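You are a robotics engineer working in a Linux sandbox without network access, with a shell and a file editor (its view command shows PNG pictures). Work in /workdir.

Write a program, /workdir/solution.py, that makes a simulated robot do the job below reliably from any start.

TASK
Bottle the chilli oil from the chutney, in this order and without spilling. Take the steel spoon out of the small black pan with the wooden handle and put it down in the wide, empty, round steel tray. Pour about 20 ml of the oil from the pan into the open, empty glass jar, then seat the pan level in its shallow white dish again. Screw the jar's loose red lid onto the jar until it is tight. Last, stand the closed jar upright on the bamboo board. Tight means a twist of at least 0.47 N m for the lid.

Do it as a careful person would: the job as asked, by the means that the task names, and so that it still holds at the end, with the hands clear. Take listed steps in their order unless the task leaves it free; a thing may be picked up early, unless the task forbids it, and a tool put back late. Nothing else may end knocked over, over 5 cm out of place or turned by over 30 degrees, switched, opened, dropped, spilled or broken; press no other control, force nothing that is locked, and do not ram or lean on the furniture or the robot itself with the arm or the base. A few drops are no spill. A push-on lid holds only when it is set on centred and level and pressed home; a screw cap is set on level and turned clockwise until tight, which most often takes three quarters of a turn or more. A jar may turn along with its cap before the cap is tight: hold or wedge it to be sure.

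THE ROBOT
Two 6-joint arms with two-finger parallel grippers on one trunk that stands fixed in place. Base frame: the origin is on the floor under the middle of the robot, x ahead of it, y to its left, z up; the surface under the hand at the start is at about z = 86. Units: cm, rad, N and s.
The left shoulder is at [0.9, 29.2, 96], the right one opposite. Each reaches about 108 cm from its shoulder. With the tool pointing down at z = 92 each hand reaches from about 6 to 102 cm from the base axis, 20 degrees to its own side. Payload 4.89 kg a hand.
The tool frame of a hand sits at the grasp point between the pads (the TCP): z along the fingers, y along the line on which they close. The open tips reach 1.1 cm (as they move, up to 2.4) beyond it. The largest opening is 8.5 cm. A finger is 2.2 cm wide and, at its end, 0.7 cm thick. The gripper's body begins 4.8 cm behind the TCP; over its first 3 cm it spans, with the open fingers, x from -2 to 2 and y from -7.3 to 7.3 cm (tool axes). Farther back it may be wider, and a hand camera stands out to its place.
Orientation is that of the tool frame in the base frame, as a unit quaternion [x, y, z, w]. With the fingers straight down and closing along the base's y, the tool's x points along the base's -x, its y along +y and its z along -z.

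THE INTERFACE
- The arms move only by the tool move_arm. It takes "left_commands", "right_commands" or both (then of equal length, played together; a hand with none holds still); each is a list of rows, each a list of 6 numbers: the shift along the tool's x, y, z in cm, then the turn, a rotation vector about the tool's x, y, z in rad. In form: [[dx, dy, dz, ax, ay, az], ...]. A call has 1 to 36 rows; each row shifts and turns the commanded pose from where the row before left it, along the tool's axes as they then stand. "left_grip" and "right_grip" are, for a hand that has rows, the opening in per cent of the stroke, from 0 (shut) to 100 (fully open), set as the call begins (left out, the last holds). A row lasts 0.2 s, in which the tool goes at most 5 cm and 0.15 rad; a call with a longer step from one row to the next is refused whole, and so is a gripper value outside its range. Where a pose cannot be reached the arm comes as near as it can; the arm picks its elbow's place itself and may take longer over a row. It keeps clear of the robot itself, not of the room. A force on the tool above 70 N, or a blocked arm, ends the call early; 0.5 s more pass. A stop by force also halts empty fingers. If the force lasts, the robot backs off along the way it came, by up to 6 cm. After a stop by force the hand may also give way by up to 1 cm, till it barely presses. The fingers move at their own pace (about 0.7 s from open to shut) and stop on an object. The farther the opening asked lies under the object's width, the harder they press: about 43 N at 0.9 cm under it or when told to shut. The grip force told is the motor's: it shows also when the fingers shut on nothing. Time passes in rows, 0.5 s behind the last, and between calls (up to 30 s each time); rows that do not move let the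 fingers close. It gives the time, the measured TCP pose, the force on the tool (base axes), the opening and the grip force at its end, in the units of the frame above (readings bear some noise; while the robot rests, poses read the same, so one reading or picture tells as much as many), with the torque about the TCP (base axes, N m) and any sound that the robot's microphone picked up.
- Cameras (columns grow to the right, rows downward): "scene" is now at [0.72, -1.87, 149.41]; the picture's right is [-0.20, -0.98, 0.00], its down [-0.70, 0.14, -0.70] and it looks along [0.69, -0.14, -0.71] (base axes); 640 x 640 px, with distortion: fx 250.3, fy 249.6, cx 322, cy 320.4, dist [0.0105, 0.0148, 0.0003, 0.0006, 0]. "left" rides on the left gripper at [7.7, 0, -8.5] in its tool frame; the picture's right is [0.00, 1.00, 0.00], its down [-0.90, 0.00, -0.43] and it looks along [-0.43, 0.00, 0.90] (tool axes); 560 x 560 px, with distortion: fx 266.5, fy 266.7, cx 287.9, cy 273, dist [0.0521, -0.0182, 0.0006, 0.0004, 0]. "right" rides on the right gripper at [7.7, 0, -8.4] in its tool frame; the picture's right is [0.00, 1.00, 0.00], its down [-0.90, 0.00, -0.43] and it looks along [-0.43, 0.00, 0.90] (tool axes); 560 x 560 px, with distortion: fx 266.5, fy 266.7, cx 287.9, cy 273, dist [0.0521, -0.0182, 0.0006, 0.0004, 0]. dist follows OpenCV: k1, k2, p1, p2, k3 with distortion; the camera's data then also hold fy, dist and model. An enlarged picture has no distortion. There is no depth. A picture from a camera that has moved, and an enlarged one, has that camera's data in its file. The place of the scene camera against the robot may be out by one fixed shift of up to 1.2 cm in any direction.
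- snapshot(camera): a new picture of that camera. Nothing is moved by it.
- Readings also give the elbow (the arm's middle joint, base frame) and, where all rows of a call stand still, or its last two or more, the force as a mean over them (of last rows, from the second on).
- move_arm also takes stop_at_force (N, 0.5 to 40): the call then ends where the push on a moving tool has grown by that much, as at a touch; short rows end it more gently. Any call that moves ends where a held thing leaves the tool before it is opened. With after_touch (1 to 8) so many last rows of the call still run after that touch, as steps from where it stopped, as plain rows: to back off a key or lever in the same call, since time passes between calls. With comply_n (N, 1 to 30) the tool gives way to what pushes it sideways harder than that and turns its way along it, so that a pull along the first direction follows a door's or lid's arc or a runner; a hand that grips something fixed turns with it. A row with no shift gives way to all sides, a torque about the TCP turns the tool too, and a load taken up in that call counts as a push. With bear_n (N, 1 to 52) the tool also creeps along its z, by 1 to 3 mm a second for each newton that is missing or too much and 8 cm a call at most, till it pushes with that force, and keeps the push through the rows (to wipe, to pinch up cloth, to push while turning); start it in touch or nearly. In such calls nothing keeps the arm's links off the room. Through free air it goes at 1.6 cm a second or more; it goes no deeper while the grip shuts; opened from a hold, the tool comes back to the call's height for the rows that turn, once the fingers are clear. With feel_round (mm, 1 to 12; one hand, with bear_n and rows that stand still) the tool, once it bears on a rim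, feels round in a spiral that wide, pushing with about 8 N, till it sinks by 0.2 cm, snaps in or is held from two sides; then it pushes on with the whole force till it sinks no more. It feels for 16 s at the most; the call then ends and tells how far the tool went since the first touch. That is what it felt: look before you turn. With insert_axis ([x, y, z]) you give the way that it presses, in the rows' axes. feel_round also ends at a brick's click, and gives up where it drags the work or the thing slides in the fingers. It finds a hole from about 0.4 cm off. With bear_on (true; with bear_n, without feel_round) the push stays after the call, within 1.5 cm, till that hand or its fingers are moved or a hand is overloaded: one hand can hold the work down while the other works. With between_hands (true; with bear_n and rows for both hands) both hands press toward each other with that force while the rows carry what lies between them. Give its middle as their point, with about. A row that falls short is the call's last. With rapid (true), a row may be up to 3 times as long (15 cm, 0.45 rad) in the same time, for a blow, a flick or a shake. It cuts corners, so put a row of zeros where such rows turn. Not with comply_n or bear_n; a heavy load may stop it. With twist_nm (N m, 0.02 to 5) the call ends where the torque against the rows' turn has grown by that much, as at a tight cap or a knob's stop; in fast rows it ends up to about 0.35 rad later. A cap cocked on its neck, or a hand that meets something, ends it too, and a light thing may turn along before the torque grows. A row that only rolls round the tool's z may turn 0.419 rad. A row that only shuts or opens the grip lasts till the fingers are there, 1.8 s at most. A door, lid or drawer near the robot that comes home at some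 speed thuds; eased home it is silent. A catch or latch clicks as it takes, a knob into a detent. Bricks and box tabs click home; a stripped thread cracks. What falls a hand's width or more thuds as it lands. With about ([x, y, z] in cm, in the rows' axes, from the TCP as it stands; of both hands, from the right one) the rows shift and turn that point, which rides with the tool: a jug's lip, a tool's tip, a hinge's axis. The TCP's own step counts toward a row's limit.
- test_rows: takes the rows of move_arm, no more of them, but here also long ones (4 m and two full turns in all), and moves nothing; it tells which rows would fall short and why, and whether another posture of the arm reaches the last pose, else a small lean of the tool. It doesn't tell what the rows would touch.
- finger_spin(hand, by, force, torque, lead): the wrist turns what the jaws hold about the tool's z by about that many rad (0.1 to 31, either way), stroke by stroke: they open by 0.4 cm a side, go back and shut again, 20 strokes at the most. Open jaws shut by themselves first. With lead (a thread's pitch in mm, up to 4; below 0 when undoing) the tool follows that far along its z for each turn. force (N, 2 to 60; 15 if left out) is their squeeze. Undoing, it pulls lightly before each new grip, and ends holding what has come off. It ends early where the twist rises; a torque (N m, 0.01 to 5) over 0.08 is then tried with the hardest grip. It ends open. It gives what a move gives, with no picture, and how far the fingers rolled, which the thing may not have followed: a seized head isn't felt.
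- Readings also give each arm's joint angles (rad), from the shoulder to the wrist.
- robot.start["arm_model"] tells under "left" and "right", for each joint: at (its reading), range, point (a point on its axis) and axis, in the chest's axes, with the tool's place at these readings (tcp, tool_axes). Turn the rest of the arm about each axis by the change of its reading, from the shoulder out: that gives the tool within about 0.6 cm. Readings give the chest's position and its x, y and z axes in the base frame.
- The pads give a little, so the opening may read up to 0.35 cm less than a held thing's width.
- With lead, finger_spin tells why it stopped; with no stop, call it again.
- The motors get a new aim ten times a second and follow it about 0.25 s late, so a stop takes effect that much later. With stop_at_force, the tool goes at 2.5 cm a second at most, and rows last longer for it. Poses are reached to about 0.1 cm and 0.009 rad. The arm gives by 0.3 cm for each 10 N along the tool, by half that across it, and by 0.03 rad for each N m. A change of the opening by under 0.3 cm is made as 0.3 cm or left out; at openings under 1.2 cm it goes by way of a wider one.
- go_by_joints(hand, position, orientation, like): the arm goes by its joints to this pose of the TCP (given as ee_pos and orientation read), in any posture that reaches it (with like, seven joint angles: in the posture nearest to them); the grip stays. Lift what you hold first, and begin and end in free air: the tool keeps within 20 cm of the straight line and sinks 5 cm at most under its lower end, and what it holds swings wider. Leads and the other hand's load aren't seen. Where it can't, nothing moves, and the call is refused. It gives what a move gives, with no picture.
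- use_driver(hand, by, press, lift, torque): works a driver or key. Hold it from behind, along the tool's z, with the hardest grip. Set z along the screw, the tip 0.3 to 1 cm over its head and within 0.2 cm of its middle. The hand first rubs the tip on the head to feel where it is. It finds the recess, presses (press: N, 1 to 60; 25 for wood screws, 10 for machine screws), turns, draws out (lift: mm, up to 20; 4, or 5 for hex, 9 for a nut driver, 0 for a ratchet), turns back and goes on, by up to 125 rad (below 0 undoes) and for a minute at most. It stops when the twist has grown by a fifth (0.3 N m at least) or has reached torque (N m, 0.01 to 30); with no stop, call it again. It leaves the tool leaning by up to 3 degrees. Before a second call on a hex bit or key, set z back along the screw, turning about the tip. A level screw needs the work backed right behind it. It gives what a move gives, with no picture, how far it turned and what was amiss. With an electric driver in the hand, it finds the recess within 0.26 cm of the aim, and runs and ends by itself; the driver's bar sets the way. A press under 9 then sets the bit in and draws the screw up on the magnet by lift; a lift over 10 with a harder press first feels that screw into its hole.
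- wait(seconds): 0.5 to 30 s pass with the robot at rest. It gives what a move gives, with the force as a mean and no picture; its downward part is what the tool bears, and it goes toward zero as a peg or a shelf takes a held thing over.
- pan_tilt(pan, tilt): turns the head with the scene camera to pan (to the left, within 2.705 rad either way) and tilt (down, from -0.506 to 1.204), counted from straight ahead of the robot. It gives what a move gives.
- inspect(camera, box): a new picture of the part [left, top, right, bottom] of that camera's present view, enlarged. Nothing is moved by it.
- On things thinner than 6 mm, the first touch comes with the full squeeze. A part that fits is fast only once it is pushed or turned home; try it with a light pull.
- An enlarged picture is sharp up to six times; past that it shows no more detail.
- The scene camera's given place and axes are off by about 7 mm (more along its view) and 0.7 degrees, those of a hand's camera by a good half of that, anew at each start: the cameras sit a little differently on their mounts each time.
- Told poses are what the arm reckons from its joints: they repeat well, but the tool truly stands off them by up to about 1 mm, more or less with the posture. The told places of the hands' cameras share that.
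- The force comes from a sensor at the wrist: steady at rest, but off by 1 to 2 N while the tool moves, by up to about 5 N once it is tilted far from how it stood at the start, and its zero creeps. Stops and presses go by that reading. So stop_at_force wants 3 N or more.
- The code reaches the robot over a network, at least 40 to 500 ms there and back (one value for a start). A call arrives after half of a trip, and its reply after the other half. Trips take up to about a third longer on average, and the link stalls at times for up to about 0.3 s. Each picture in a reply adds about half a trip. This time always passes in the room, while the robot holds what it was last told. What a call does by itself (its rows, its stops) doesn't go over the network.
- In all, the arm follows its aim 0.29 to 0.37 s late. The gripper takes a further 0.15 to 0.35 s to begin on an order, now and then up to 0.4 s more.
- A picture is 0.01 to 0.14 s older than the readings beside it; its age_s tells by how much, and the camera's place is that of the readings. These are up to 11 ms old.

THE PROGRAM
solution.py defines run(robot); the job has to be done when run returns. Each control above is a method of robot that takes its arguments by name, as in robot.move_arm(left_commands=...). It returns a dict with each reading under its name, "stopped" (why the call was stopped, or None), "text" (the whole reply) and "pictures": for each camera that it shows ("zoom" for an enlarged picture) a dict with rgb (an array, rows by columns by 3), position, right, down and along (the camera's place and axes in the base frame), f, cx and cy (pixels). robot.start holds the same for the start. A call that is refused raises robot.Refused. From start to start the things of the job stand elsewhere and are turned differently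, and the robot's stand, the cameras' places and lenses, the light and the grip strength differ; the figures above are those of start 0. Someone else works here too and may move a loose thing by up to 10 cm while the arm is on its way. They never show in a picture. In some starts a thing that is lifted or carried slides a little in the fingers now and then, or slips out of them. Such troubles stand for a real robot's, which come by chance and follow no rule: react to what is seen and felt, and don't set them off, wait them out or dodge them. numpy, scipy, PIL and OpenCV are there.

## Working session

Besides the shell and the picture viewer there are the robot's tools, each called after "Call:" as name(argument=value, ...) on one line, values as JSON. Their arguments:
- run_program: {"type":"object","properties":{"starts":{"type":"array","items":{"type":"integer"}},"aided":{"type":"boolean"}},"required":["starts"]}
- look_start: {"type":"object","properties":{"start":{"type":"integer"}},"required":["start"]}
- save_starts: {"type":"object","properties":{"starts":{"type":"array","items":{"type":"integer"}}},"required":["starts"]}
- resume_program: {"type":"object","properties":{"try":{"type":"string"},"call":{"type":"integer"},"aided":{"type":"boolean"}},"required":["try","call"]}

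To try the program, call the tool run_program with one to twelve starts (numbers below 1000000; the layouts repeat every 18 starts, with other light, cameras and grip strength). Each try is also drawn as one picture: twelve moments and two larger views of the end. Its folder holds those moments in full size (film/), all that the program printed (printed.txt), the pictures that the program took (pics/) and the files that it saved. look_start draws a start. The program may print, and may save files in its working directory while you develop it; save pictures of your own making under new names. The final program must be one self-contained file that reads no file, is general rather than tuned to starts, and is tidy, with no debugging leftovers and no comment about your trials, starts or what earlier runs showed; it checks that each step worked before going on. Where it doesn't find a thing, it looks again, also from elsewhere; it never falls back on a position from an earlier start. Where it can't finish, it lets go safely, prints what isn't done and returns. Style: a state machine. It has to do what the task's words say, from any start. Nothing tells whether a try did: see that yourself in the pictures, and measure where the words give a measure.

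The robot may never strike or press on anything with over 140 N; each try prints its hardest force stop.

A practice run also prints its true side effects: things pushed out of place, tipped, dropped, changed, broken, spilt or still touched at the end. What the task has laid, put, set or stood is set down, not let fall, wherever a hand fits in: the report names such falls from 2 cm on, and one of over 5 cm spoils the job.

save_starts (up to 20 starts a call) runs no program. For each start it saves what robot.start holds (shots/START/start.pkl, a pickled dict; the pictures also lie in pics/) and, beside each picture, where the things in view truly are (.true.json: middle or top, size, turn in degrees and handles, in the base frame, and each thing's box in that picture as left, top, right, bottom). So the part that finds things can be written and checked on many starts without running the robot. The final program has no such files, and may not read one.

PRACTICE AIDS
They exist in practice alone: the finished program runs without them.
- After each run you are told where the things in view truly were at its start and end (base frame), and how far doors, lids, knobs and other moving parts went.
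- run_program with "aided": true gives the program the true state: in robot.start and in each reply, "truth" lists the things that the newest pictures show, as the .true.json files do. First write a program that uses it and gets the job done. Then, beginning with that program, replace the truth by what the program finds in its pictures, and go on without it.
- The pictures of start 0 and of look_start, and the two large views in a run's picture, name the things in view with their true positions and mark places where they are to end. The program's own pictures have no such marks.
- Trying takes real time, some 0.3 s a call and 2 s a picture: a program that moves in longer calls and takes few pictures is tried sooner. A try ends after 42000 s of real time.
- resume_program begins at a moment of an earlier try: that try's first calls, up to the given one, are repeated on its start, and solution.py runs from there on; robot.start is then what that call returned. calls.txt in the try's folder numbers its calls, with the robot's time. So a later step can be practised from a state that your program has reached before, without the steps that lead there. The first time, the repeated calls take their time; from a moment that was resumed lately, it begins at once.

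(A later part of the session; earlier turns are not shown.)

```bash
cd /workdir/runs; for s in 5 9 13; do echo "=== $s"; grep -v -E '^(CAL|HELD|RING|SPOT|\{|OIL.* 0.0$)' 012_start$s/log.txt | sed -E "s/'t: [0-9.]+', \"[a-z]+ joints allow[^\"]*\",//; s/; the commanded pose.*//" | cut -c1-200; done
```

```text
=== 5
    0 s  survey
    6 s  calibrate_left
MOUNT [ 0.12 -0.46  0.12] [-0.06  0.06  0.  ] 0.03
   34 s  calibrate_right
MOUNT [-0.1   0.01 -0.45] [ 0.05 -0.04  0.  ] 0.03
   57 s  take_spoon
HANDLE 207.0 0.34 1.1
PAN [82.31 -0.04 94.16]
SPOON 276.0 -0.2 1.69
SPOON 275.0 -0.2 2.38
WIDTH 1.56 15.1
   76 s  lay_spoon
   TEXT 58 [ "stopped in row 16 (right hand): the force on the tool changed by as much as was asked
LAID [ 46.92 -32.97  88.87] 1.56
   93 s  turn_wrist
  102 s  take_pan
         trouble: the pan is not in sight
  111 s  take_pan
         trouble: the pan is not in sight
  122 s  take_pan
         trouble: the pan is not in sight
  133 s  take_pan
         trouble: the pan is not in sight
  144 s  take_pan
         trouble: the pan is not in sight
Not done: the oil is in the jar; the pan is back in its dish; the lid is tight; the jar is on the board
=== 9
    0 s  survey
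    5 s  calibrate_left
MOUNT [ 0.04 -0.02 -0.47] [-0.2  -0.21 -0.11] 0.03
   29 s  calibrate_right
MOUNT [-0.02  0.13  0.12] [-0.01  0.08  0.04] 0.04
   49 s  take_spoon
HANDLE 207.0 0.32 0.83
PAN [77.35  0.04 94.07]
SPOON 276.0 -0.2 1.59
SPOON 275.0 -0.2 2.55
WIDTH 1.56 20.9
   67 s  lay_spoon
   TEXT 58 [ "stopped in row 16 (right hand): the force on the tool changed by as much as was asked
LAID [ 45.67 -46.24  88.87] 1.53
   82 s  turn_wrist
   91 s  take_pan
HANDLE 207.0 0.28 0.8
PAN [77.42  0.09 94.19]
  105 s  watch_jar
  113 s  pour
OIL 146.6 48.3 9.1
OIL 148.8 48.3 4.0
OIL 152.4 51.5 15.3
OIL 154.6 51.5 16.7
OIL 156.8 51.5 18.1
OIL 159.1 51.5 18.1
OIL 162.4 52.5 19.5
OIL 164.7 52.5 20.9
OIL 170.4 37.5 18.8
OIL 174.3 0.2 18.8
  178 s  seat_pan
DISH [0.47 0.63 0.  ] 0.42
  182 s  find_dish
  195 s  seat_pan
DISH [-0.05  0.61  0.  ] 0.41
FORCE [-3.  -1.2 -0.2]
SEATED [ 0.03  0.03 -0.02] 0.41 1.0
  208 s  choose_stand
STAND [69.43 19.4  87.8 ]
  215 s  hold_jar
  226 s  take_lid
  239 s  set_lid
LID [ 0.03 -0.04 -0.52] [0.01 0.   1.  ] 0.99
LID [ 0.03  0.06 -0.49] [0.04 0.03 1.  ] 0.96
LID [-0.02  0.04 -0.52] [0.02 0.06 1.  ] 0.86
RIGHT SEES Fit(centre=array([34.21, 16.19, 97.2 ]), normal=array([ 0.  , -0.02,  1.  ]), share=np.float64(0.85)) [34.14 16.22 96.3 ]
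   TEXT 191 [ "stopped in row 11 (left hand): the force on the tool changed by as much as was asked
SET True [ 0.01 -0.03 -0.98] [ 0.5 -0.3  1.4]
  248 s  screw_lid
TURN 74 [34.19 16.12 95.75] [2.4 0.4 4.2] [-0.01 -0.02  0.06] [ 0.05 -0.34 -0.65] None
TURN 149 [34.2  16.18 95.47] [ 2.4 -2.7  6.6] [-0.21  0.03  0.05] [-0.05 -0.22 -0.53] None
TURN 223 [34.16 16.23 95.19] [ 6.5 -1.9  3.2] [-0.19 -0.08  0.07] [-0.14 -0.26 -0.58] None
   TEXT 204 [ 'stopped in row 8 (left hand): the torque grew by the amount asked
TURN 260 [34.11 16.3  95.02] [ 0.7  0.4 -0.6] [-0.07 -0.06 -0.44] [-0.02 -0.24 -0.14] stopped in row 8 (left hand): the torque grew by the amount asked
LID [0.01 0.1  0.03] [0.02 0.12 0.99] 0.92
  282 s  carry_jar
   TEXT 212 [ "stopped in row 9 (left hand): the force on the tool changed by as much as was asked
STOOD True [35.22  3.04  1.78]
FINAL Fit(centre=array([69.3 , 19.28, 96.98]), normal=array([0., 0., 1.]), share=np.float64(0.8333333333333334))
The job is done.
=== 13
    0 s  survey
    5 s  calibrate_left
MOUNT [ 0.11  0.09 -0.28] [-0.04 -0.28 -0.16] 0.05
   30 s  calibrate_right
MOUNT [ 0.11 -0.07 -0.46] [ 0.09  0.02 -0.01] 0.04
   48 s  take_spoon
HANDLE 207.25 0.32 0.8
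PAN [77.1  -4.96 93.9 ]
SPOON 278.25 -0.4 1.45
SPOON 275.25 -0.2 2.46
WIDTH 1.6 20.4
   TEXT 52 [ 'stopped in row 5 (right hand): the held thing left the tool
         trouble: the right hand stopped: stopped in row 5 (right hand): the held thing left the tool
   63 s  take_spoon
HANDLE 207.25 0.34 0.83
PAN [77.09 -4.98 93.92]
SPOON 275.25 -0.0 1.39
SPOON 276.25 -0.2 2.54
WIDTH 1.6 20.3
   80 s  lay_spoon
   TEXT 70 [ "stopped in row 16 (right hand): the force on the tool changed by as much as was asked
LAID [ 47.31 -51.91  88.79] 1.6
   95 s  turn_wrist
  103 s  take_pan
HANDLE 207.25 0.31 0.83
PAN [77.07 -4.92 93.97]
  116 s  watch_jar
  124 s  pour
OIL 154.8 48.8 8.4
OIL 156.9 48.8 11.8
OIL 159.1 48.8 11.1
OIL 162.4 50.6 14.6
OIL 164.6 50.6 15.3
OIL 167.8 52.1 15.3
OIL 170.9 53.2 19.5
OIL 173.1 53.2 20.2
OIL 178.6 38.4 20.2
OIL 182.2 0.1 19.5
  186 s  seat_pan
DISH [0.39 0.6  0.  ] 0.38
  190 s  find_dish
  202 s  seat_pan
DISH [-0.55  0.48  0.  ] 0.4
  206 s  find_dish
  218 s  seat_pan
DISH [-0.6   0.43  0.  ] 0.44
  221 s  find_dish
  234 s  seat_pan
DISH [-0.42  0.56  0.  ] 0.38
FORCE [-2.8 -2.6 -0.7]
SEATED [-0.03  0.14  0.08] 0.54 1.0
  246 s  choose_stand
STAND [69.41 14.4  87.8 ]
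  253 s  hold_jar
  262 s  take_lid
  277 s  set_lid
LID [-0.05 -0.02 -0.52] [0. 0. 1.] 0.99
LID [-0.01  0.01 -0.19] [0.03 0.03 1.  ] 0.97
LID [-0.    0.04 -0.2 ] [0.02 0.06 1.  ] 0.89
RIGHT SEES Fit(centre=array([45.23, -4.32, 97.1 ]), normal=array([0., 0., 1.]), share=np.float64(0.8416666666666667)) [45.5  -4.18 96.3 ]
   TEXT 226 [ "stopped in row 10 (left hand): the force on the tool changed by as much as was asked
SET True [ 0.06 -0.05 -0.92] [0.4 1.3 0.2]
  286 s  screw_lid
TURN 75 [45.66 -4.34 95.51] [ 3.7 -2.5  3.5] [-0.03 -0.04  0.07] [-0.03 -0.11  0.03] None
TURN 149 [45.56 -4.26 95.28] [ 5.9 -4.3  5.9] [-0.2  -0.1   0.07] [ 0.06 -0.15  0.13] None
TURN 224 [45.53 -4.16 95.08] [11.6 -7.1  4.2] [-0.16  0.05  0.1 ] [-0.04 -0.39  0.09] None
TURN 297 [45.34 -4.2  95.06] [ 13.1 -12.4   5. ] [-0.48 -0.1   0.66] [-0.07 -0.17 -0.39] None
         trouble: the left hand fell short
  325 s  screw_lid
TURN 74 [45.07 -3.81 93.8 ] [ 6.2 -5.9  5.2] [-0.26 -0.02  0.18] [0.13 0.06 0.04] None
   TEXT 246 [ 'stopped in row 3 (left hand): the torque grew by the amount asked
TURN 78 [45.47 -3.8  94.47] [1.4 5.5 3.3] [-0.11 -0.07 -0.36] [0.19 0.15 0.49] stopped in row 3 (left hand): the torque grew by the amount asked
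LID [-0.16 -0.49  0.6 ] [0.02 0.11 0.99] 0.93
  336 s  carry_jar
   TEXT 254 [ "stopped in row 9 (left hand): the force on the tool changed by as much as was asked
STOOD True [23.9  18.37  1.82]
FINAL Fit(centre=array([69.14, 13.85, 97.15]), normal=array([0., 0., 1.]), share=np.float64(0.85))
The job is done.
```

```bash
cd /workdir/runs; ls 012_start1 | grep state | tr '\n' ' '; ls 012_start13 | grep state | tr '\n' ' '; for s in 1 5 13; do echo; ls 012_start$s/pics | grep png | sed 's/.png//' | tr '\n' ' ' | cut -c1-1500; done; grep -n -A4 take_pan 012_start1/log.txt; sed -n 226,247p 012_start13/calls.txt | tr '\n' ';'
```

```text
state_000_survey.pkl state_006_calibrate_left.pkl state_024_calibrate_right.pkl state_040_take_spoon.pkl state_053_lay_spoon.pkl state_062_turn_wrist.pkl state_065_take_pan.pkl state_078_watch_jar.pkl state_084_pour.pkl state_151_seat_pan.pkl state_153_find_dish.pkl state_160_seat_pan.pkl state_168_choose_stand.pkl state_173_hold_jar.pkl state_181_take_lid.pkl state_192_set_lid.pkl state_194_set_lid.pkl state_198_set_lid.pkl state_200_set_lid.pkl state_208_screw_lid.pkl state_238_carry_jar.pkl state_000_survey.pkl state_006_calibrate_left.pkl state_024_calibrate_right.pkl state_040_take_spoon.pkl state_052_take_spoon.pkl state_064_lay_spoon.pkl state_073_turn_wrist.pkl state_076_take_pan.pkl state_089_watch_jar.pkl state_095_pour.pkl state_156_seat_pan.pkl state_158_find_dish.pkl state_165_seat_pan.pkl state_167_find_dish.pkl state_174_seat_pan.pkl state_176_find_dish.pkl state_183_seat_pan.pkl state_191_choose_stand.pkl state_196_hold_jar.pkl state_204_take_lid.pkl state_218_set_lid.pkl state_226_screw_lid.pkl state_241_screw_lid.pkl state_247_carry_jar.pkl 
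000_left 000_right 000_scene 007_scene 010_left 013_left 014_zoom 016_left 017_zoom 020_left 021_zoom 024_left 025_zoom 032_right 034_right 035_zoom 038_right 039_zoom 041_right 042_zoom 045_right 046_zoom 051_right 056_right 067_right 069_right 074_right 082_right 087_right 089_right 091_right 094_right 097_left 102_left 104_right 107_right 110_zoom 111_right 115_zoom 116_right 120_zoom 121_right 124_zoom 125_right 129_zoom 130_right 133_zoom 134_right 138_zoom 140_zoom 142_zoom 144_zoom 145_right 149_zoom 151_zoom 152_right 155_zoom 156_right 160_zoom 162_zoom 163_right 167_zoom 170_zoom 171_zoom 174_zoom 175_right 179_right 185_left 190_right 192_right 196_right 200_left 205_right 207_right 211_right 214_left 217_left 219_left 224_left 226_left 228_left 230_left 233_left 235_left 237_left 238_right 275_left 286_left 

000_left 000_right 000_scene 007_scene 010_left 013_left 014_zoom 016_left 017_zoom 020_left 021_zoom 024_left 025_zoom 032_right 035_right 036_zoom 038_right 039_zoom 042_right 043_zoom 046_right 047_zoom 052_right 057_right 067_right 069_right 074_right 082_right 089_scene 092_right 099_scene 102_right 109_scene 112_right 119_scene 122_right 129_scene 

000_left 000_right 000_scene 007_scene 010_left 013_left 014_zoom 016_left 017_zoom 020_left 021_zoom 023_left 024_zoom 032_right 034_right 035_zoom 037_right 038_zoom 041_right 042_zoom 044_right 045_zoom 050_right 055_right 065_right 069_right 080_right 082_right 087_right 095_right 100_right 102_right 104_right 106_right 110_left 114_left 117_right 119_right 122_zoom 123_right 127_zoom 128_right 131_zoom 132_right 136_zoom 137_right 140_zoom 141_right 144_zoom 145_right 149_zoom 151_zoom 153_zoom 154_right 158_zoom 160_zoom 161_right 164_zoom 165_right 168_zoom 171_zoom 174_zoom 175_zoom 178_zoom 179_right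 183_right 189_left 194_right 199_left 204_right 210_left 214_right 216_right 221_right 224_left 229_right 232_right 235_right 238_left 241_left 244_left 247_left 251_left 253_left 255_left 256_right 282_left 293_left 
38:   90 s  take_pan
39-SPOT pan [87.41  4.87 94.22] 1.0
40-HANDLE 200.75 0.31 1.03
41-PAN [87.44  4.89 94.14]
42-HELD [87.58  4.63 94.05] 0.4 [8.28 0.24 8.67] 1.0
226 286.0 s move_arm;227 289.3 s move_arm;228 291.2 s move_arm;229 293.8 s move_arm;230 295.7 s move_arm;231 299.0 s move_arm;232 301.6 s move_arm;233 304.2 s move_arm;234 306.1 s move_arm;235 309.4 s move_arm;236 312.1 s move_arm;237 314.8 s move_arm;238 316.8 s move_arm;239 320.1 s move_arm;240 322.8 s move_arm;241 325.4 s move_arm;242 329.5 s move_arm;243 330.4 s move_arm;244 333.2 s move_arm;245 335.1 s move_arm;246 336.1 s move_arm;247 336.2 s snapshot;
```

```bash
cd /workdir/dev; wc -l p1_vision.py p2_motion.py p3_job.py tail.py; cat p1_vision.py
```

```text
  346 p1_vision.py
  140 p2_motion.py
  489 p3_job.py
   47 tail.py
 1022 total
"""Bottle the chilli oil: spoon into the tray, pour, seat the pan, cap the jar, jar onto the board.

Lengths are in cm and in the base frame, angles in degrees unless said otherwise.
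The right hand takes the spoon and the pan and then holds the jar. The left hand watches
the oil's level from the side, screws the lid on and carries the jar to the board.
"""
from collections import Counter, namedtuple
from functools import cached_property

import cv2
import numpy as np
from scipy.ndimage import gaussian_filter1d, map_coordinates
from scipy.optimize import least_squares
from scipy.spatial.transform import Rotation

# ---------------------------------------------------------------- sizes of the things

COUNTER = 86.0
BOARD_TOP = COUNTER + 1.8
TRAY_RADIUS, TRAY_RIM = 9.9, COUNTER + 1.6
DISH_RADIUS, DISH_RIM = 6.8, BOARD_TOP + 2.8
PAN_RADIUS, PAN_RIM = 6.66, BOARD_TOP + 6.2
PAN_BELLY = np.array([[1.5, 0.3], [3.0, 1.2], [4.4, 2.4], [5.2, 3.8]])   # down and in from the rim
HANDLE_END, HANDLE_RADIUS, HANDLE_DROP = 21.4, 1.2, 0.45                 # from the rim's middle
LID_RADIUS, LID_HEIGHT = 3.05, 1.5
JAR_RADIUS, JAR_MOUTH = 3.6, COUNTER + 8.8
RING_RADIUS, RING_HEIGHT, RING_TOP = 3.03, 0.12, COUNTER + 7.27   # the red ring under the neck
OIL_RADIUS, OIL_FLOOR = 3.33, COUNTER + 0.45
SPOON_SLOPE = 32.0                       # of its handle as it leans on the pan's rim

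OIL_WANTED, PUDDLE = 20.0, 4.0           # ml
TWIST_NEEDED, TWIST_USED = 0.47, 0.62    # N m

UP = np.array([0.0, 0.0, 1.0])
LEFT_BASE, RIGHT_BASE = np.array([6.0, 42.0, 96.0]), np.array([6.0, -42.0, 96.0])


# ---------------------------------------------------------------- geometry

def unit(v):
    v = np.asarray(v, float)
    return v / np.linalg.norm(v)


def level(azimuth):
    """The level unit vector, or vectors, at this azimuth."""
    a = np.radians(azimuth)
    return np.stack([np.cos(a), np.sin(a), 0 * a], -1)


def azimuth_of(v):
    return np.degrees(np.arctan2(v[1], v[0]))


def wrapped(angle):
    return (angle + 180) % 360 - 180


def tilt_of(normal):
    return np.degrees(np.arccos(np.clip(normal[2], -1, 1)))


def at_height(point, z):
    return np.array([point[0], point[1], z])


def apart(a, b):
    """The distance of two points as seen from above."""
    return np.hypot(a[0] - b[0], a[1] - b[1])


def turn(axis, angle):
    return Rotation.from_rotvec(unit(axis) * np.radians(angle)).as_matrix()


def axes(z, x):
    """The axes with this z whose x lies nearest to the given one."""
    z = unit(z)
    x = unit(np.asarray(x, float) - z * np.dot(x, z))
    return np.column_stack([x, np.cross(z, x), z])


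def upright(normal):
    """The least turn that makes this normal point up."""
    return Rotation.align_vectors([UP], [normal])[0].as_matrix()


# ---------------------------------------------------------------- pictures

class View:
    """A picture with its camera. mount is the camera's shift and turn on its mount, in its own axes."""

    def __init__(self, picture, mount=np.zeros(6)):
        self.picture = picture
        told = np.column_stack([picture["right"], picture["down"], picture["along"]])
        self.place = np.asarray(picture["position"], float) + told @ mount[:3]
        self.axes = told @ Rotation.from_rotvec(mount[3:]).as_matrix()
        self.rgb = picture["rgb"].astype(np.float32)
        self.size = self.rgb.shape[0]

    @cached_property
    def red(self):
        """High on red things; about zero on grey ones and on bamboo."""
        return self.rgb @ np.float32([2.2, -3.75, 1.55]) / (self.rgb[..., 0] + 100)

    @cached_property
    def light(self):
        return np.log(self.rgb.mean(2) + 25)

    @cached_property
    def white(self):
        """High on steel and china; low on bamboo and on the pan."""
        return np.log(self.rgb.min(2) + 25)

    @cached_property
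    def yellow(self):
        return (self.rgb[..., 1] - self.rgb[..., 2]) / (self.rgb[..., 1] + self.rgb[..., 2] + 20)

    def project(self, points):
        p = (np.asarray(points, float) - self.place) @ self.axes
        depth = np.maximum(p[..., 2], 1e-3)
        x, y = np.clip(p[..., 0] / depth, -1.6, 1.6), np.clip(p[..., 1] / depth, -1.6, 1.6)
        k1, k2, p1, p2, k3 = self.picture.get("dist", np.zeros(5))
        r2 = x * x + y * y
        gain = 1 + r2 * (k1 + r2 * (k2 + r2 * k3))
        u = x * gain + 2 * p1 * x * y + p2 * (r2 + 2 * x * x)
        v = y * gain + p1 * (r2 + 2 * y * y) + 2 * p2 * x * y
        f = self.picture["f"]
        return np.stack([f * u + self.picture["cx"], self.picture.get("fy", f) * v + self.picture["cy"]], -1)

    def scale(self, point):
        """Pixels for each cm at this point."""
        return self.picture["f"] / max((point - self.place) @ self.axes[:, 2], 1.0)

    def sees(self, points):
        uv = self.project(points)
        return ((uv > 0) & (uv < self.size - 1)).all(-1)

    def sample(self, image, points, grain):
        """The image's values at these points, smoothed over grain cm."""
        middle = np.reshape(points, (-1, 3)).mean(0)
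        smooth = cv2.GaussianBlur(image, (0, 0), float(np.clip(grain * self.scale(middle), 0.5, 6)))
        uv = self.project(points)
        return map_coordinates(smooth, [uv[..., 1], uv[..., 0]], order=1, mode="nearest")


class Plan:
    """A square of a picture as seen from above, for things at the height of its middle."""

    STEP = 0.25
    BEARINGS = np.arange(0, 360, 11.25)

    def __init__(self, view, middle, half):
        self.view, self.middle = view, middle
        ticks = np.arange(-half, half + 1e-6, self.STEP)
        self.points = middle + np.stack(np.meshgrid(ticks, ticks, [0.0], indexing="ij"), -1)[:, :, 0]
        self.seen = view.sees(self.points)

    def of(self, image, grain=0.1):
        return self.view.sample(image, self.points, grain).astype(np.float32)

    def usual(self, values):
        return np.median(values[self.seen]) if self.seen.any() else 0.0

    def around(self, values, radius):
        """For each bearing, the map of the values that lie that far off in that direction."""
        flags = cv2.INTER_LINEAR | cv2.WARP_INVERSE_MAP
        return np.array([cv2.warpAffine(values, np.float32([[1, 0, dy], [0, 1, dx]]), values.shape,
                                        flags=flags, borderMode=cv2.BORDER_REPLICATE)
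                         for dx, dy, _ in level(self.BEARINGS) * radius / self.STEP])

    def best(self, score, reach, least):
        """The point with the highest score within reach of the middle, if it scores enough."""
        within = np.abs(self.points - self.middle).max(-1) <= reach
        score = np.where(self.seen & within, score, -np.inf)
        spot = np.unravel_index(score.argmax(), score.shape)
        return self.points[spot] if score[spot] >= least else None


def mostly(stack, share=0.7):
    """The value that this share of the stack reaches."""
    k = int((1 - share) * len(stack))
    return np.partition(stack, k, axis=0)[k]


def find_lid(view, near, reach):
    """A red disc."""
    plan = Plan(view, near, reach + 5)
    red = plan.of(view.red)
    inside = np.minimum(plan.around(red, 2.5), plan.around(red, 1.0))
    edge = plan.around(red, 2.7) - plan.around(red, 3.4)
    return plan.best(mostly(inside - plan.around(red, 4.8), 0.8) + 0.3 * edge.mean(0), reach, 0.4)


def find_jar(view, near, reach):
    """A thin red ring."""
    plan = Plan(view, near, reach + 4)
    red = plan.of(view.red)
    beside = np.maximum(plan.around(red, 2.0), plan.around(red, 3.75))
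    return plan.best(mostly(plan.around(red, 2.87) - beside), reach, 0.05)


def find_pan(view, near, reach):
    """A black bowl with a reddish handle."""
    plan = Plan(view, near, reach + 20)
    light = plan.of(view.light)
    wall = plan.around(light, 6.1)
    dark = mostly(plan.usual(light) - wall) + 0.5 * (plan.around(light, 7.2) - wall).mean(0)
    red = cv2.dilate(plan.of(view.red, 0.3), np.ones((9, 9)))
    handle = (np.minimum(plan.around(red, 14.5), plan.around(red, 18.5)) - plan.usual(red)).max(0)
    return plan.best(dark - 8 * np.maximum(0.2 - handle, 0), reach, 0.3)


def find_tray(view, near, reach):
    """A wide round rim with no colour inside."""
    plan = Plan(view, near, reach + 11)
    light = plan.of(view.light)
    rings = np.array([plan.around(light, TRAY_RADIUS + d) for d in (-0.5, -0.25, 0.0, 0.25, 0.5)])
    rim = np.minimum(np.ptp(rings, axis=0), 0.4)
    yellow, red = plan.of(view.yellow), plan.of(view.red)
    colour = np.abs(yellow - plan.usual(yellow)) + np.abs(red - plan.usual(red))
    return plan.best(mostly(rim) + rim.mean(0) - 4 * cv2.blur(colour, (45, 45)), reach, 0.1)


def find_dish(view, near, reach):
    """A white disc on the board."""
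    plan = Plan(view, near, reach + 8)
    white = plan.of(view.white)
    edge = plan.around(white, DISH_RADIUS - 0.4) - plan.around(white, DISH_RADIUS + 0.4)
    return plan.best(mostly(edge, 0.5) + edge.mean(0), reach, 0.1)


def find_stand(view, near, gap):
    """A bare spot well inside the bamboo board; gap tells how far a point is from the pan."""
    plan = Plan(view, near, 32)
    bamboo = plan.seen & (plan.of(view.yellow, 0.4) > 0.12) & (plan.of(view.red, 0.4) < 0.3)
    inside = cv2.distanceTransform(np.pad(bamboo, 1).astype(np.uint8), cv2.DIST_L2, 5)[1:-1, 1:-1] * plan.STEP
    room = np.minimum(inside, gap(plan.points) - 3)
    from_left_arm = np.linalg.norm(plan.points - LEFT_BASE, axis=-1)
    return plan.best(np.minimum(room, 7.5) - 0.1 * np.maximum(from_left_arm - 65, 0), 32, 4.0)


def find_spoke(view, centre, profile, azimuths, offsets=np.zeros(1)):
    """A rod that runs outward from the centre: its azimuth, its offset to the left and its contrast.

    The profile's rows give the rod's distance from the centre, its rise and its half width.
    """
    reach, rise, half = np.array([np.interp(np.linspace(profile[0][0], profile[-1][0], 16),
                                            [row[0] for row in profile], column)
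                                  for column in np.transpose(profile)])[..., None]
    outward, across = level(azimuths)[:, None, None], level(azimuths + 90)[:, None, None]
    line = centre + outward * reach + UP * rise + across * offsets[:, None, None]
    probes = line + across * np.array([-half - 0.4, -half + 0.2, half - 0.2, half + 0.4])[:, None, None]
    colour = np.log(np.stack([view.sample(view.rgb[..., c], probes, 0.1) for c in range(3)]) + 25)
    edges = np.linalg.norm(colour[:, [1, 2]] - colour[:, [0, 3]], axis=0).min(0) * view.sees(line)
    score = gaussian_filter1d(mostly(np.moveaxis(edges, -1, 0)) + edges.mean(-1), 1.0, axis=0)
    a, o = np.unravel_index(score.argmax(), score.shape)
    return azimuths[a], offsets[o], score[a, o]


def find_handle(view, pan):
    """The azimuth of the pan's wooden handle, or None."""
    azimuths = np.arange(0, 360, 2.0)
    wood = pan + level(azimuths) * np.linspace(13.2, 16, 5)[:, None, None] - UP * HANDLE_DROP
    red = (view.sample(view.red, wood, 0.4) * view.sees(wood)).min(0)
    profile = [(reach, -HANDLE_DROP, HANDLE_RADIUS) for reach in (11.0, 16.0)]
    azimuth, _, contrast = find_spoke(view, pan, profile, azimuths[red.argmax()] + np.arange(-8, 8, 0.25))
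    print("HANDLE", azimuth, red.max(), contrast)
    return azimuth if red.max() > 0.15 and contrast > 0.2 else None


def oil_in_jar(view, jar):
    """Millilitres of oil, from the dark band on the jar's near wall; a puddle counts as PUDDLE."""
    step = 0.02
    bearings = azimuth_of(view.place - jar) + np.arange(-45, 46, 3)
    heights = np.arange(-0.6, 1.7, step)
    wall = at_height(jar, OIL_FLOOR) + OIL_RADIUS * level(bearings)[:, None] + UP * heights[:, None]
    shade = np.median(view.sample(view.rgb[..., 1], wall, 0.01), axis=0)
    shade /= np.median(shade[:15])
    dark = shade < 0.47
    if shade.min() > 0.4 or not dark[heights < 0.4].any():
        return PUDDLE if np.sort(shade)[10] < 0.75 else 0.0
    bottom = dark.argmax()
    top = bottom + np.r_[dark[bottom:], False].argmin()
    return max((top - bottom) * step * np.pi * OIL_RADIUS ** 2, PUDDLE)


Outline = namedtuple("Outline", "radius height image outward least")
RING = Outline(3.03, 0.12, "red", -1, 0.06)
LID = Outline(3.02, 1.4, "red", -1, 0.06)
PAN = Outline(PAN_RADIUS, 0.0, "light", 1, 0.08)
DISH = Outline(DISH_RADIUS, 2.7, "white", -1, 0.06)

Fit = namedtuple("Fit", "centre normal share")


def fit_outline(view, outline, centre, normal=UP, freedom=2, spans=(1.0, 0.5, 0.25, 0.15)):
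    """Fit a round thing's outline to the edges near it.

    freedom 2 moves the middle of its top sideways, 3 also up and down, and 5 tilts it as well.
    The fit's share is the part of the outline that lies on an edge.
    """
    image = cv2.GaussianBlur(getattr(view, outline.image), (0, 0), 0.8)
    bearings = np.arange(0, 360, 3.0)
    for span in spans:
        frame = axes(normal, [1, 0, 0])
        near_side = level(bearings) @ frame.T @ (view.place - centre) > outline.radius

        def pixels(change, turned=0.0):
            change = np.r_[change, np.zeros(5 - len(change))]
            points = outline.radius * level(bearings + turned) - np.outer(near_side * outline.height, UP)
            return view.project(centre + change[:3] + points @ axes(normal + frame[:, :2] @ change[3:], [1, 0, 0]).T)

        line = pixels([])
        across = (pixels([], 1.0) - pixels([], -1.0)) @ [[0, -1], [1, 0]]
        across /= np.linalg.norm(across, axis=1, keepdims=True) * np.sign((across * (line - line.mean(0))).sum())
        reach = max(span * view.scale(centre), 2.0)
        probes = line[:, None] + across[:, None] * np.arange(-reach - 0.75, reach + 0.76, 0.25)[:, None]
        values = map_coordinates(image, [probes[..., 1], probes[..., 0]], order=1, mode="nearest")
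        steps = outline.outward * (values[:, 6:] - values[:, :-6])
        edge, found = probes[np.arange(len(line)), steps.argmax(1) + 3], steps.max(1) > outline.least
        if found.mean() < 0.2:
            return Fit(centre, normal, 0.0)
        result = least_squares(lambda change: ((pixels(change) - edge) * across).sum(1)[found],
                               np.zeros(freedom), loss="cauchy", f_scale=max(0.5, reach / 6))
        change = np.r_[result.x, np.zeros(5 - freedom)]
        centre, normal = centre + change[:3], unit(normal + frame[:, :2] @ change[3:])
    return Fit(centre, normal, (np.abs(result.fun) < max(1.2, 0.06 * view.scale(centre))).sum() / len(bearings))


def solve_mount(sightings):
    """A hand camera's shift and turn on its mount, from where it saw the jar's ring from several sides.

    Each sighting is a view and the ring's middle as found in it. Also gives the worst misfit.
    """
    guess = np.mean([centre for _, centre in sightings], axis=0)

    def misfits(x):
        ring = at_height(guess + np.r_[x[7:], 0], RING_TOP)
        seen = [(view, (centre - view.place) @ view.axes * (1 + x[6])) for view, centre in sightings]
        return np.concatenate([view.place + view.axes @ (x[:3] + ray + np.cross(x[3:6], ray)) - ring
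                               for view, ray in seen])

    likely = np.array([0.3, 0.3, 0.3, 0.006, 0.006, 0.006, 0.004])
    x = least_squares(lambda x: np.r_[misfits(x) / 0.04, x[:7] / likely], np.zeros(9)).x
    return x[:6], np.abs(misfits(x)).max()
```

```bash
cd /workdir/dev; cat p2_motion.py; cat tail.py; cat build.sh; cat ed.py; cat lib.py
```

```text
# ---------------------------------------------------------------- the hands

Pose = namedtuple("Pose", "place axes")
Pace = namedtuple("Pace", "shift turn")          # cm and rad for each row
BRISK, STEADY, GENTLE, CREEP = Pace(4.0, 0.13), Pace(2.0, 0.06), Pace(0.8, 0.03), Pace(0.2, 0.02)

STROKE = 8.5                                     # the jaws' largest opening
LENS = np.array([7.7, 0.0, -8.45])               # the hand camera in the tool's axes
CLEAR = COUNTER + 16.0                           # a TCP this high passes over the things of the job


class Trouble(Exception):
    """A step did not go as it should."""


class Lost(Trouble):
    """A thing is not where it was last seen."""

    def __init__(self, name):
        super().__init__(f"the {name} is not in sight")
        self.name = name


def aim(heading, dip=90.0):
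    """Tool axes with the fingers this far below the heading, and the camera above or ahead of them."""
    cos, sin = np.cos(np.radians(dip)), np.sin(np.radians(dip))
    return axes(level(heading) * cos - UP * sin, level(heading) * sin + UP * cos)


def shifted(pose, by):
    return Pose(pose.place + by, pose.axes)


def raised(pose, by):
    return shifted(pose, UP * by)


def at_least(pose, z):
    return raised(pose, max(z - pose.place[2], 0))


def turn_between(a, b):
    """The rotation vector from one pose's axes to another's, in the first one's axes."""
    return Rotation.from_matrix(a.axes.T @ b.axes).as_rotvec()


class Hand:
    """One arm with its gripper and camera. Both hands share the newest readings."""

    def __init__(self, robot, side, readings, rest):
        self.robot, self.side, self.readings, self.rest = robot, side, readings, rest
        self.mount = np.zeros(6)

    def call(self, control, **arguments):
        """Use one of the robot's controls; gives why it stopped early, or None."""
        self.readings.update(getattr(self.robot, control)(**arguments))
        return self.readings["stopped"]

    def read(self, name):
        return np.array(self.readings[f"{self.side}_{name}"])

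    @property
    def pose(self):
        return Pose(self.read("ee_pos"), Rotation.from_quat(self.read("orientation")).as_matrix())

    def holds(self, least, most):
        """Whether the jaws press on something of such a width."""
        return least < self.read("width") < most and self.read("grasp_force") > 8

    def rows(self, poses, pace):
        rows, start = [], self.pose
        for end in poses:
            shift, swing = end.place - start.place, turn_between(start, end)
            count = int(max(np.linalg.norm(shift) / pace.shift, np.linalg.norm(swing) / pace.turn)) + 1
            for i in range(count):
                now = start.axes @ Rotation.from_rotvec(swing * i / count).as_matrix()
                rows.append((np.r_[shift @ now, swing] / count).tolist())
            start = end
        return rows

    def play(self, rows, opening=None, **options):
        """Run rows, with the opening in cm; gives why they stopped early, or None."""
        if opening is not None:
            options[f"{self.side}_grip"] = float(np.clip(100 * opening / STROKE, 0, 100))
        for first in range(0, len(rows), 36):
            stopped = self.call("move_arm", **{f"{self.side}_commands": rows[first:first + 36]}, **options)
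            if stopped:
                return stopped
        return None

    def go(self, *poses, pace=BRISK, **options):
        """Go through these poses in straight lines and make sure of the last."""
        stopped = self.play(self.rows(poses, pace), **options)
        if stopped:
            raise Trouble(f"the {self.side} hand stopped: {stopped}")
        if (np.linalg.norm(self.pose.place - poses[-1].place) > 0.8
                or np.linalg.norm(turn_between(self.pose, poses[-1])) > 0.06):
            raise Trouble(f"the {self.side} hand fell short")

    def way_to(self, pose):
        """The way up, over the things and down."""
        if np.linalg.norm(pose.place - self.pose.place) < 2.5:
            return [pose]
        return [at_least(self.pose, CLEAR), at_least(pose, CLEAR), pose]

    def travel(self, pose, **options):
        way = self.way_to(pose)
        if not self.can_go(*way):
            raise Trouble(f"the {self.side} hand cannot reach there")
        self.go(*way, **options)

    def can_go(self, *poses):
        answer = self.robot.test_rows(**{f"{self.side}_commands": self.rows(poses, Pace(100.0, 1.0))})
        if "every row is in reach" not in answer["text"]: print("TEST", answer["text"])
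        return "every row is in reach" in answer["text"]

    def lower(self, depth, force):
        """Sink till the hand feels this force; gives whether it did."""
        return bool(self.play(self.rows([raised(self.pose, -depth)], CREEP), stop_at_force=force))

    def open(self, opening=STROKE):
        self.play([[0.0] * 6], opening)

    def shut(self):
        self.play([[0.0] * 6], 0.0)

    def withdraw(self):
        self.travel(self.rest, pace=STEADY if self.holds(0.5, STROKE) else BRISK)

    def look(self):
        return View(self.robot.snapshot(camera=self.side)["pictures"][self.side], self.mount)

    def magnify(self, view, point, half):
        """An enlarged picture of what lies round this point in the present view."""
        half = min(half * view.scale(point), view.size / 2 - 1)
        middle = np.clip(view.project(point), half, view.size - 1 - half)
        box = [int(side) for side in (*(middle - half), *(middle + half))]
        return View(self.robot.inspect(camera=self.side, box=box)["pictures"]["zoom"], self.mount)


import pickle, glob
RESUME = None
class Counting:
    def __init__(s, robot, n=0): s._r, s.n = robot, n
    def __getattr__(s, k):
        v = getattr(s._r, k)
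        if k in ('start', 'Refused'): return v
        def f(**a):
            s.n += 1
            r = v(**a)
            if k != 'test_rows' and any(w in r['text'] for w in ('short', 'heard', 'sound', 'thud', 'click', 'crack', 'left the')) or r['stopped']:
                print('   TEXT', s.n, [l for l in r['text'].split('\n') if not l.startswith(('left_', 'right_', 'chest', 'head'))])
            return r
        return f
def dump(job, name):
    d = {k: v for k, v in job.__dict__.items() if k not in ('robot', 'left', 'right')}
    d['hands'] = {h.side: {k: v for k, v in h.__dict__.items() if k not in ('robot', 'readings')} for h in (job.left, job.right)}
    pickle.dump(plain(d), open(f'state_{job.robot.n:03d}_{name}.pkl', 'wb'))
def plain(v):
    if isinstance(v, tuple) and hasattr(v, '_fields'): return ('NT', type(v).__name__, [plain(x) for x in v])
    if isinstance(v, dict) and not isinstance(v, Counter): return {k: plain(x) for k, x in v.items()}
    return v
def rich(v):
    if isinstance(v, tuple) and v and isinstance(v[0], str) and v[0] == 'NT': return globals()[v[1]](*[rich(x) for x in v[2]])
    if isinstance(v, dict) and not isinstance(v, Counter): return {k: rich(x) for k, x in v.items()}
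    return v
def restored(robot, path):
    job = Job(Counting(robot, int(path.split('state_')[1][:3])))
    job.left.call('wait', seconds=0.5)
    d = rich(pickle.load(open(path, 'rb')))
    for h in job.left, job.right: h.__dict__.update(d['hands'][h.side])
    del d['hands']; job.__dict__.update(d)
    return job
_step = Job.step
def step(job, state):
    dump(job, state)
    return _step(job, state)
Job.step = step
def run(robot):
    np.set_printoptions(precision=2, suppress=True, linewidth=200)
    if RESUME: restored(robot, glob.glob('/workdir/runs/' + RESUME[0] + '*')[0]).run(RESUME[1])
    else: Job(Counting(robot)).run()

def print(*a):
    with open('log.txt', 'a') as f: f.write(' '.join(str(round(float(x), 2)) if isinstance(x, (float, np.floating)) else str(x) for x in a) + '\n')
cd /workdir/dev; cat p1_vision.py p2_motion.py p3_job.py "$@" > ../solution.py; python3 -m py_compile ../solution.py; rm -rf ../__pycache__
import re,sys
def sub(f,a,b):
    s=open('/workdir/dev/'+f).read(); assert s.count(a)==1,(f,a,s.count(a)); open('/workdir/dev/'+f,'w').write(s.replace(a,b))
def fn(f,name,new):
    """replace a def (method or function) by name"""
    s=open('/workdir/dev/'+f).read()
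    m=re.search(r'^( *)def '+name+r'\(.*?(?=\n+\1(?:def |@|# ---)|\n\n\n|\n*\Z)',s,re.S|re.M); assert m,name
    open('/workdir/dev/'+f,'w').write(s[:m.start()]+new.strip('\n')+s[m.end():])
V,M,J='p1_vision.py','p2_motion.py','p3_job.py'
import json, glob, time, sys
exec(open('/workdir/dev/p1_vision.py').read()+open('/workdir/dev/p2_motion.py').read()+open('/workdir/dev/p3_job.py').read())
from PIL import Image
np.set_printoptions(precision=2,suppress=True,linewidth=200)
def pic(run,n):
    f=glob.glob(f'/workdir/runs/{run:03d}_*/pics/{n:03d}_*.png')[0] if isinstance(run,int) else run
    d=json.load(open(f[:-4]+'.json')); d['rgb']=np.array(Image.open(f).convert('RGB')); return d
def mnt(*a): return np.r_[a[:3],np.radians(a[3:])]
def draw(view,pts,col=(0,255,0),k=1,im=None):
    im=cv2.resize(view.picture['rgb'],None,fx=k,fy=k,interpolation=cv2.INTER_CUBIC) if im is None else im
    for u in view.project(np.reshape(pts,(-1,3))): cv2.circle(im,tuple(((u+.5)*k-.5).round().astype(int).tolist()),1,col,-1)
    return im
def circle(c,r,step=6): return c+r*level(np.arange(0,360,step))
def save(ims,f='/tmp/m.png'): Image.fromarray(np.hstack(ims)).save(f)
```

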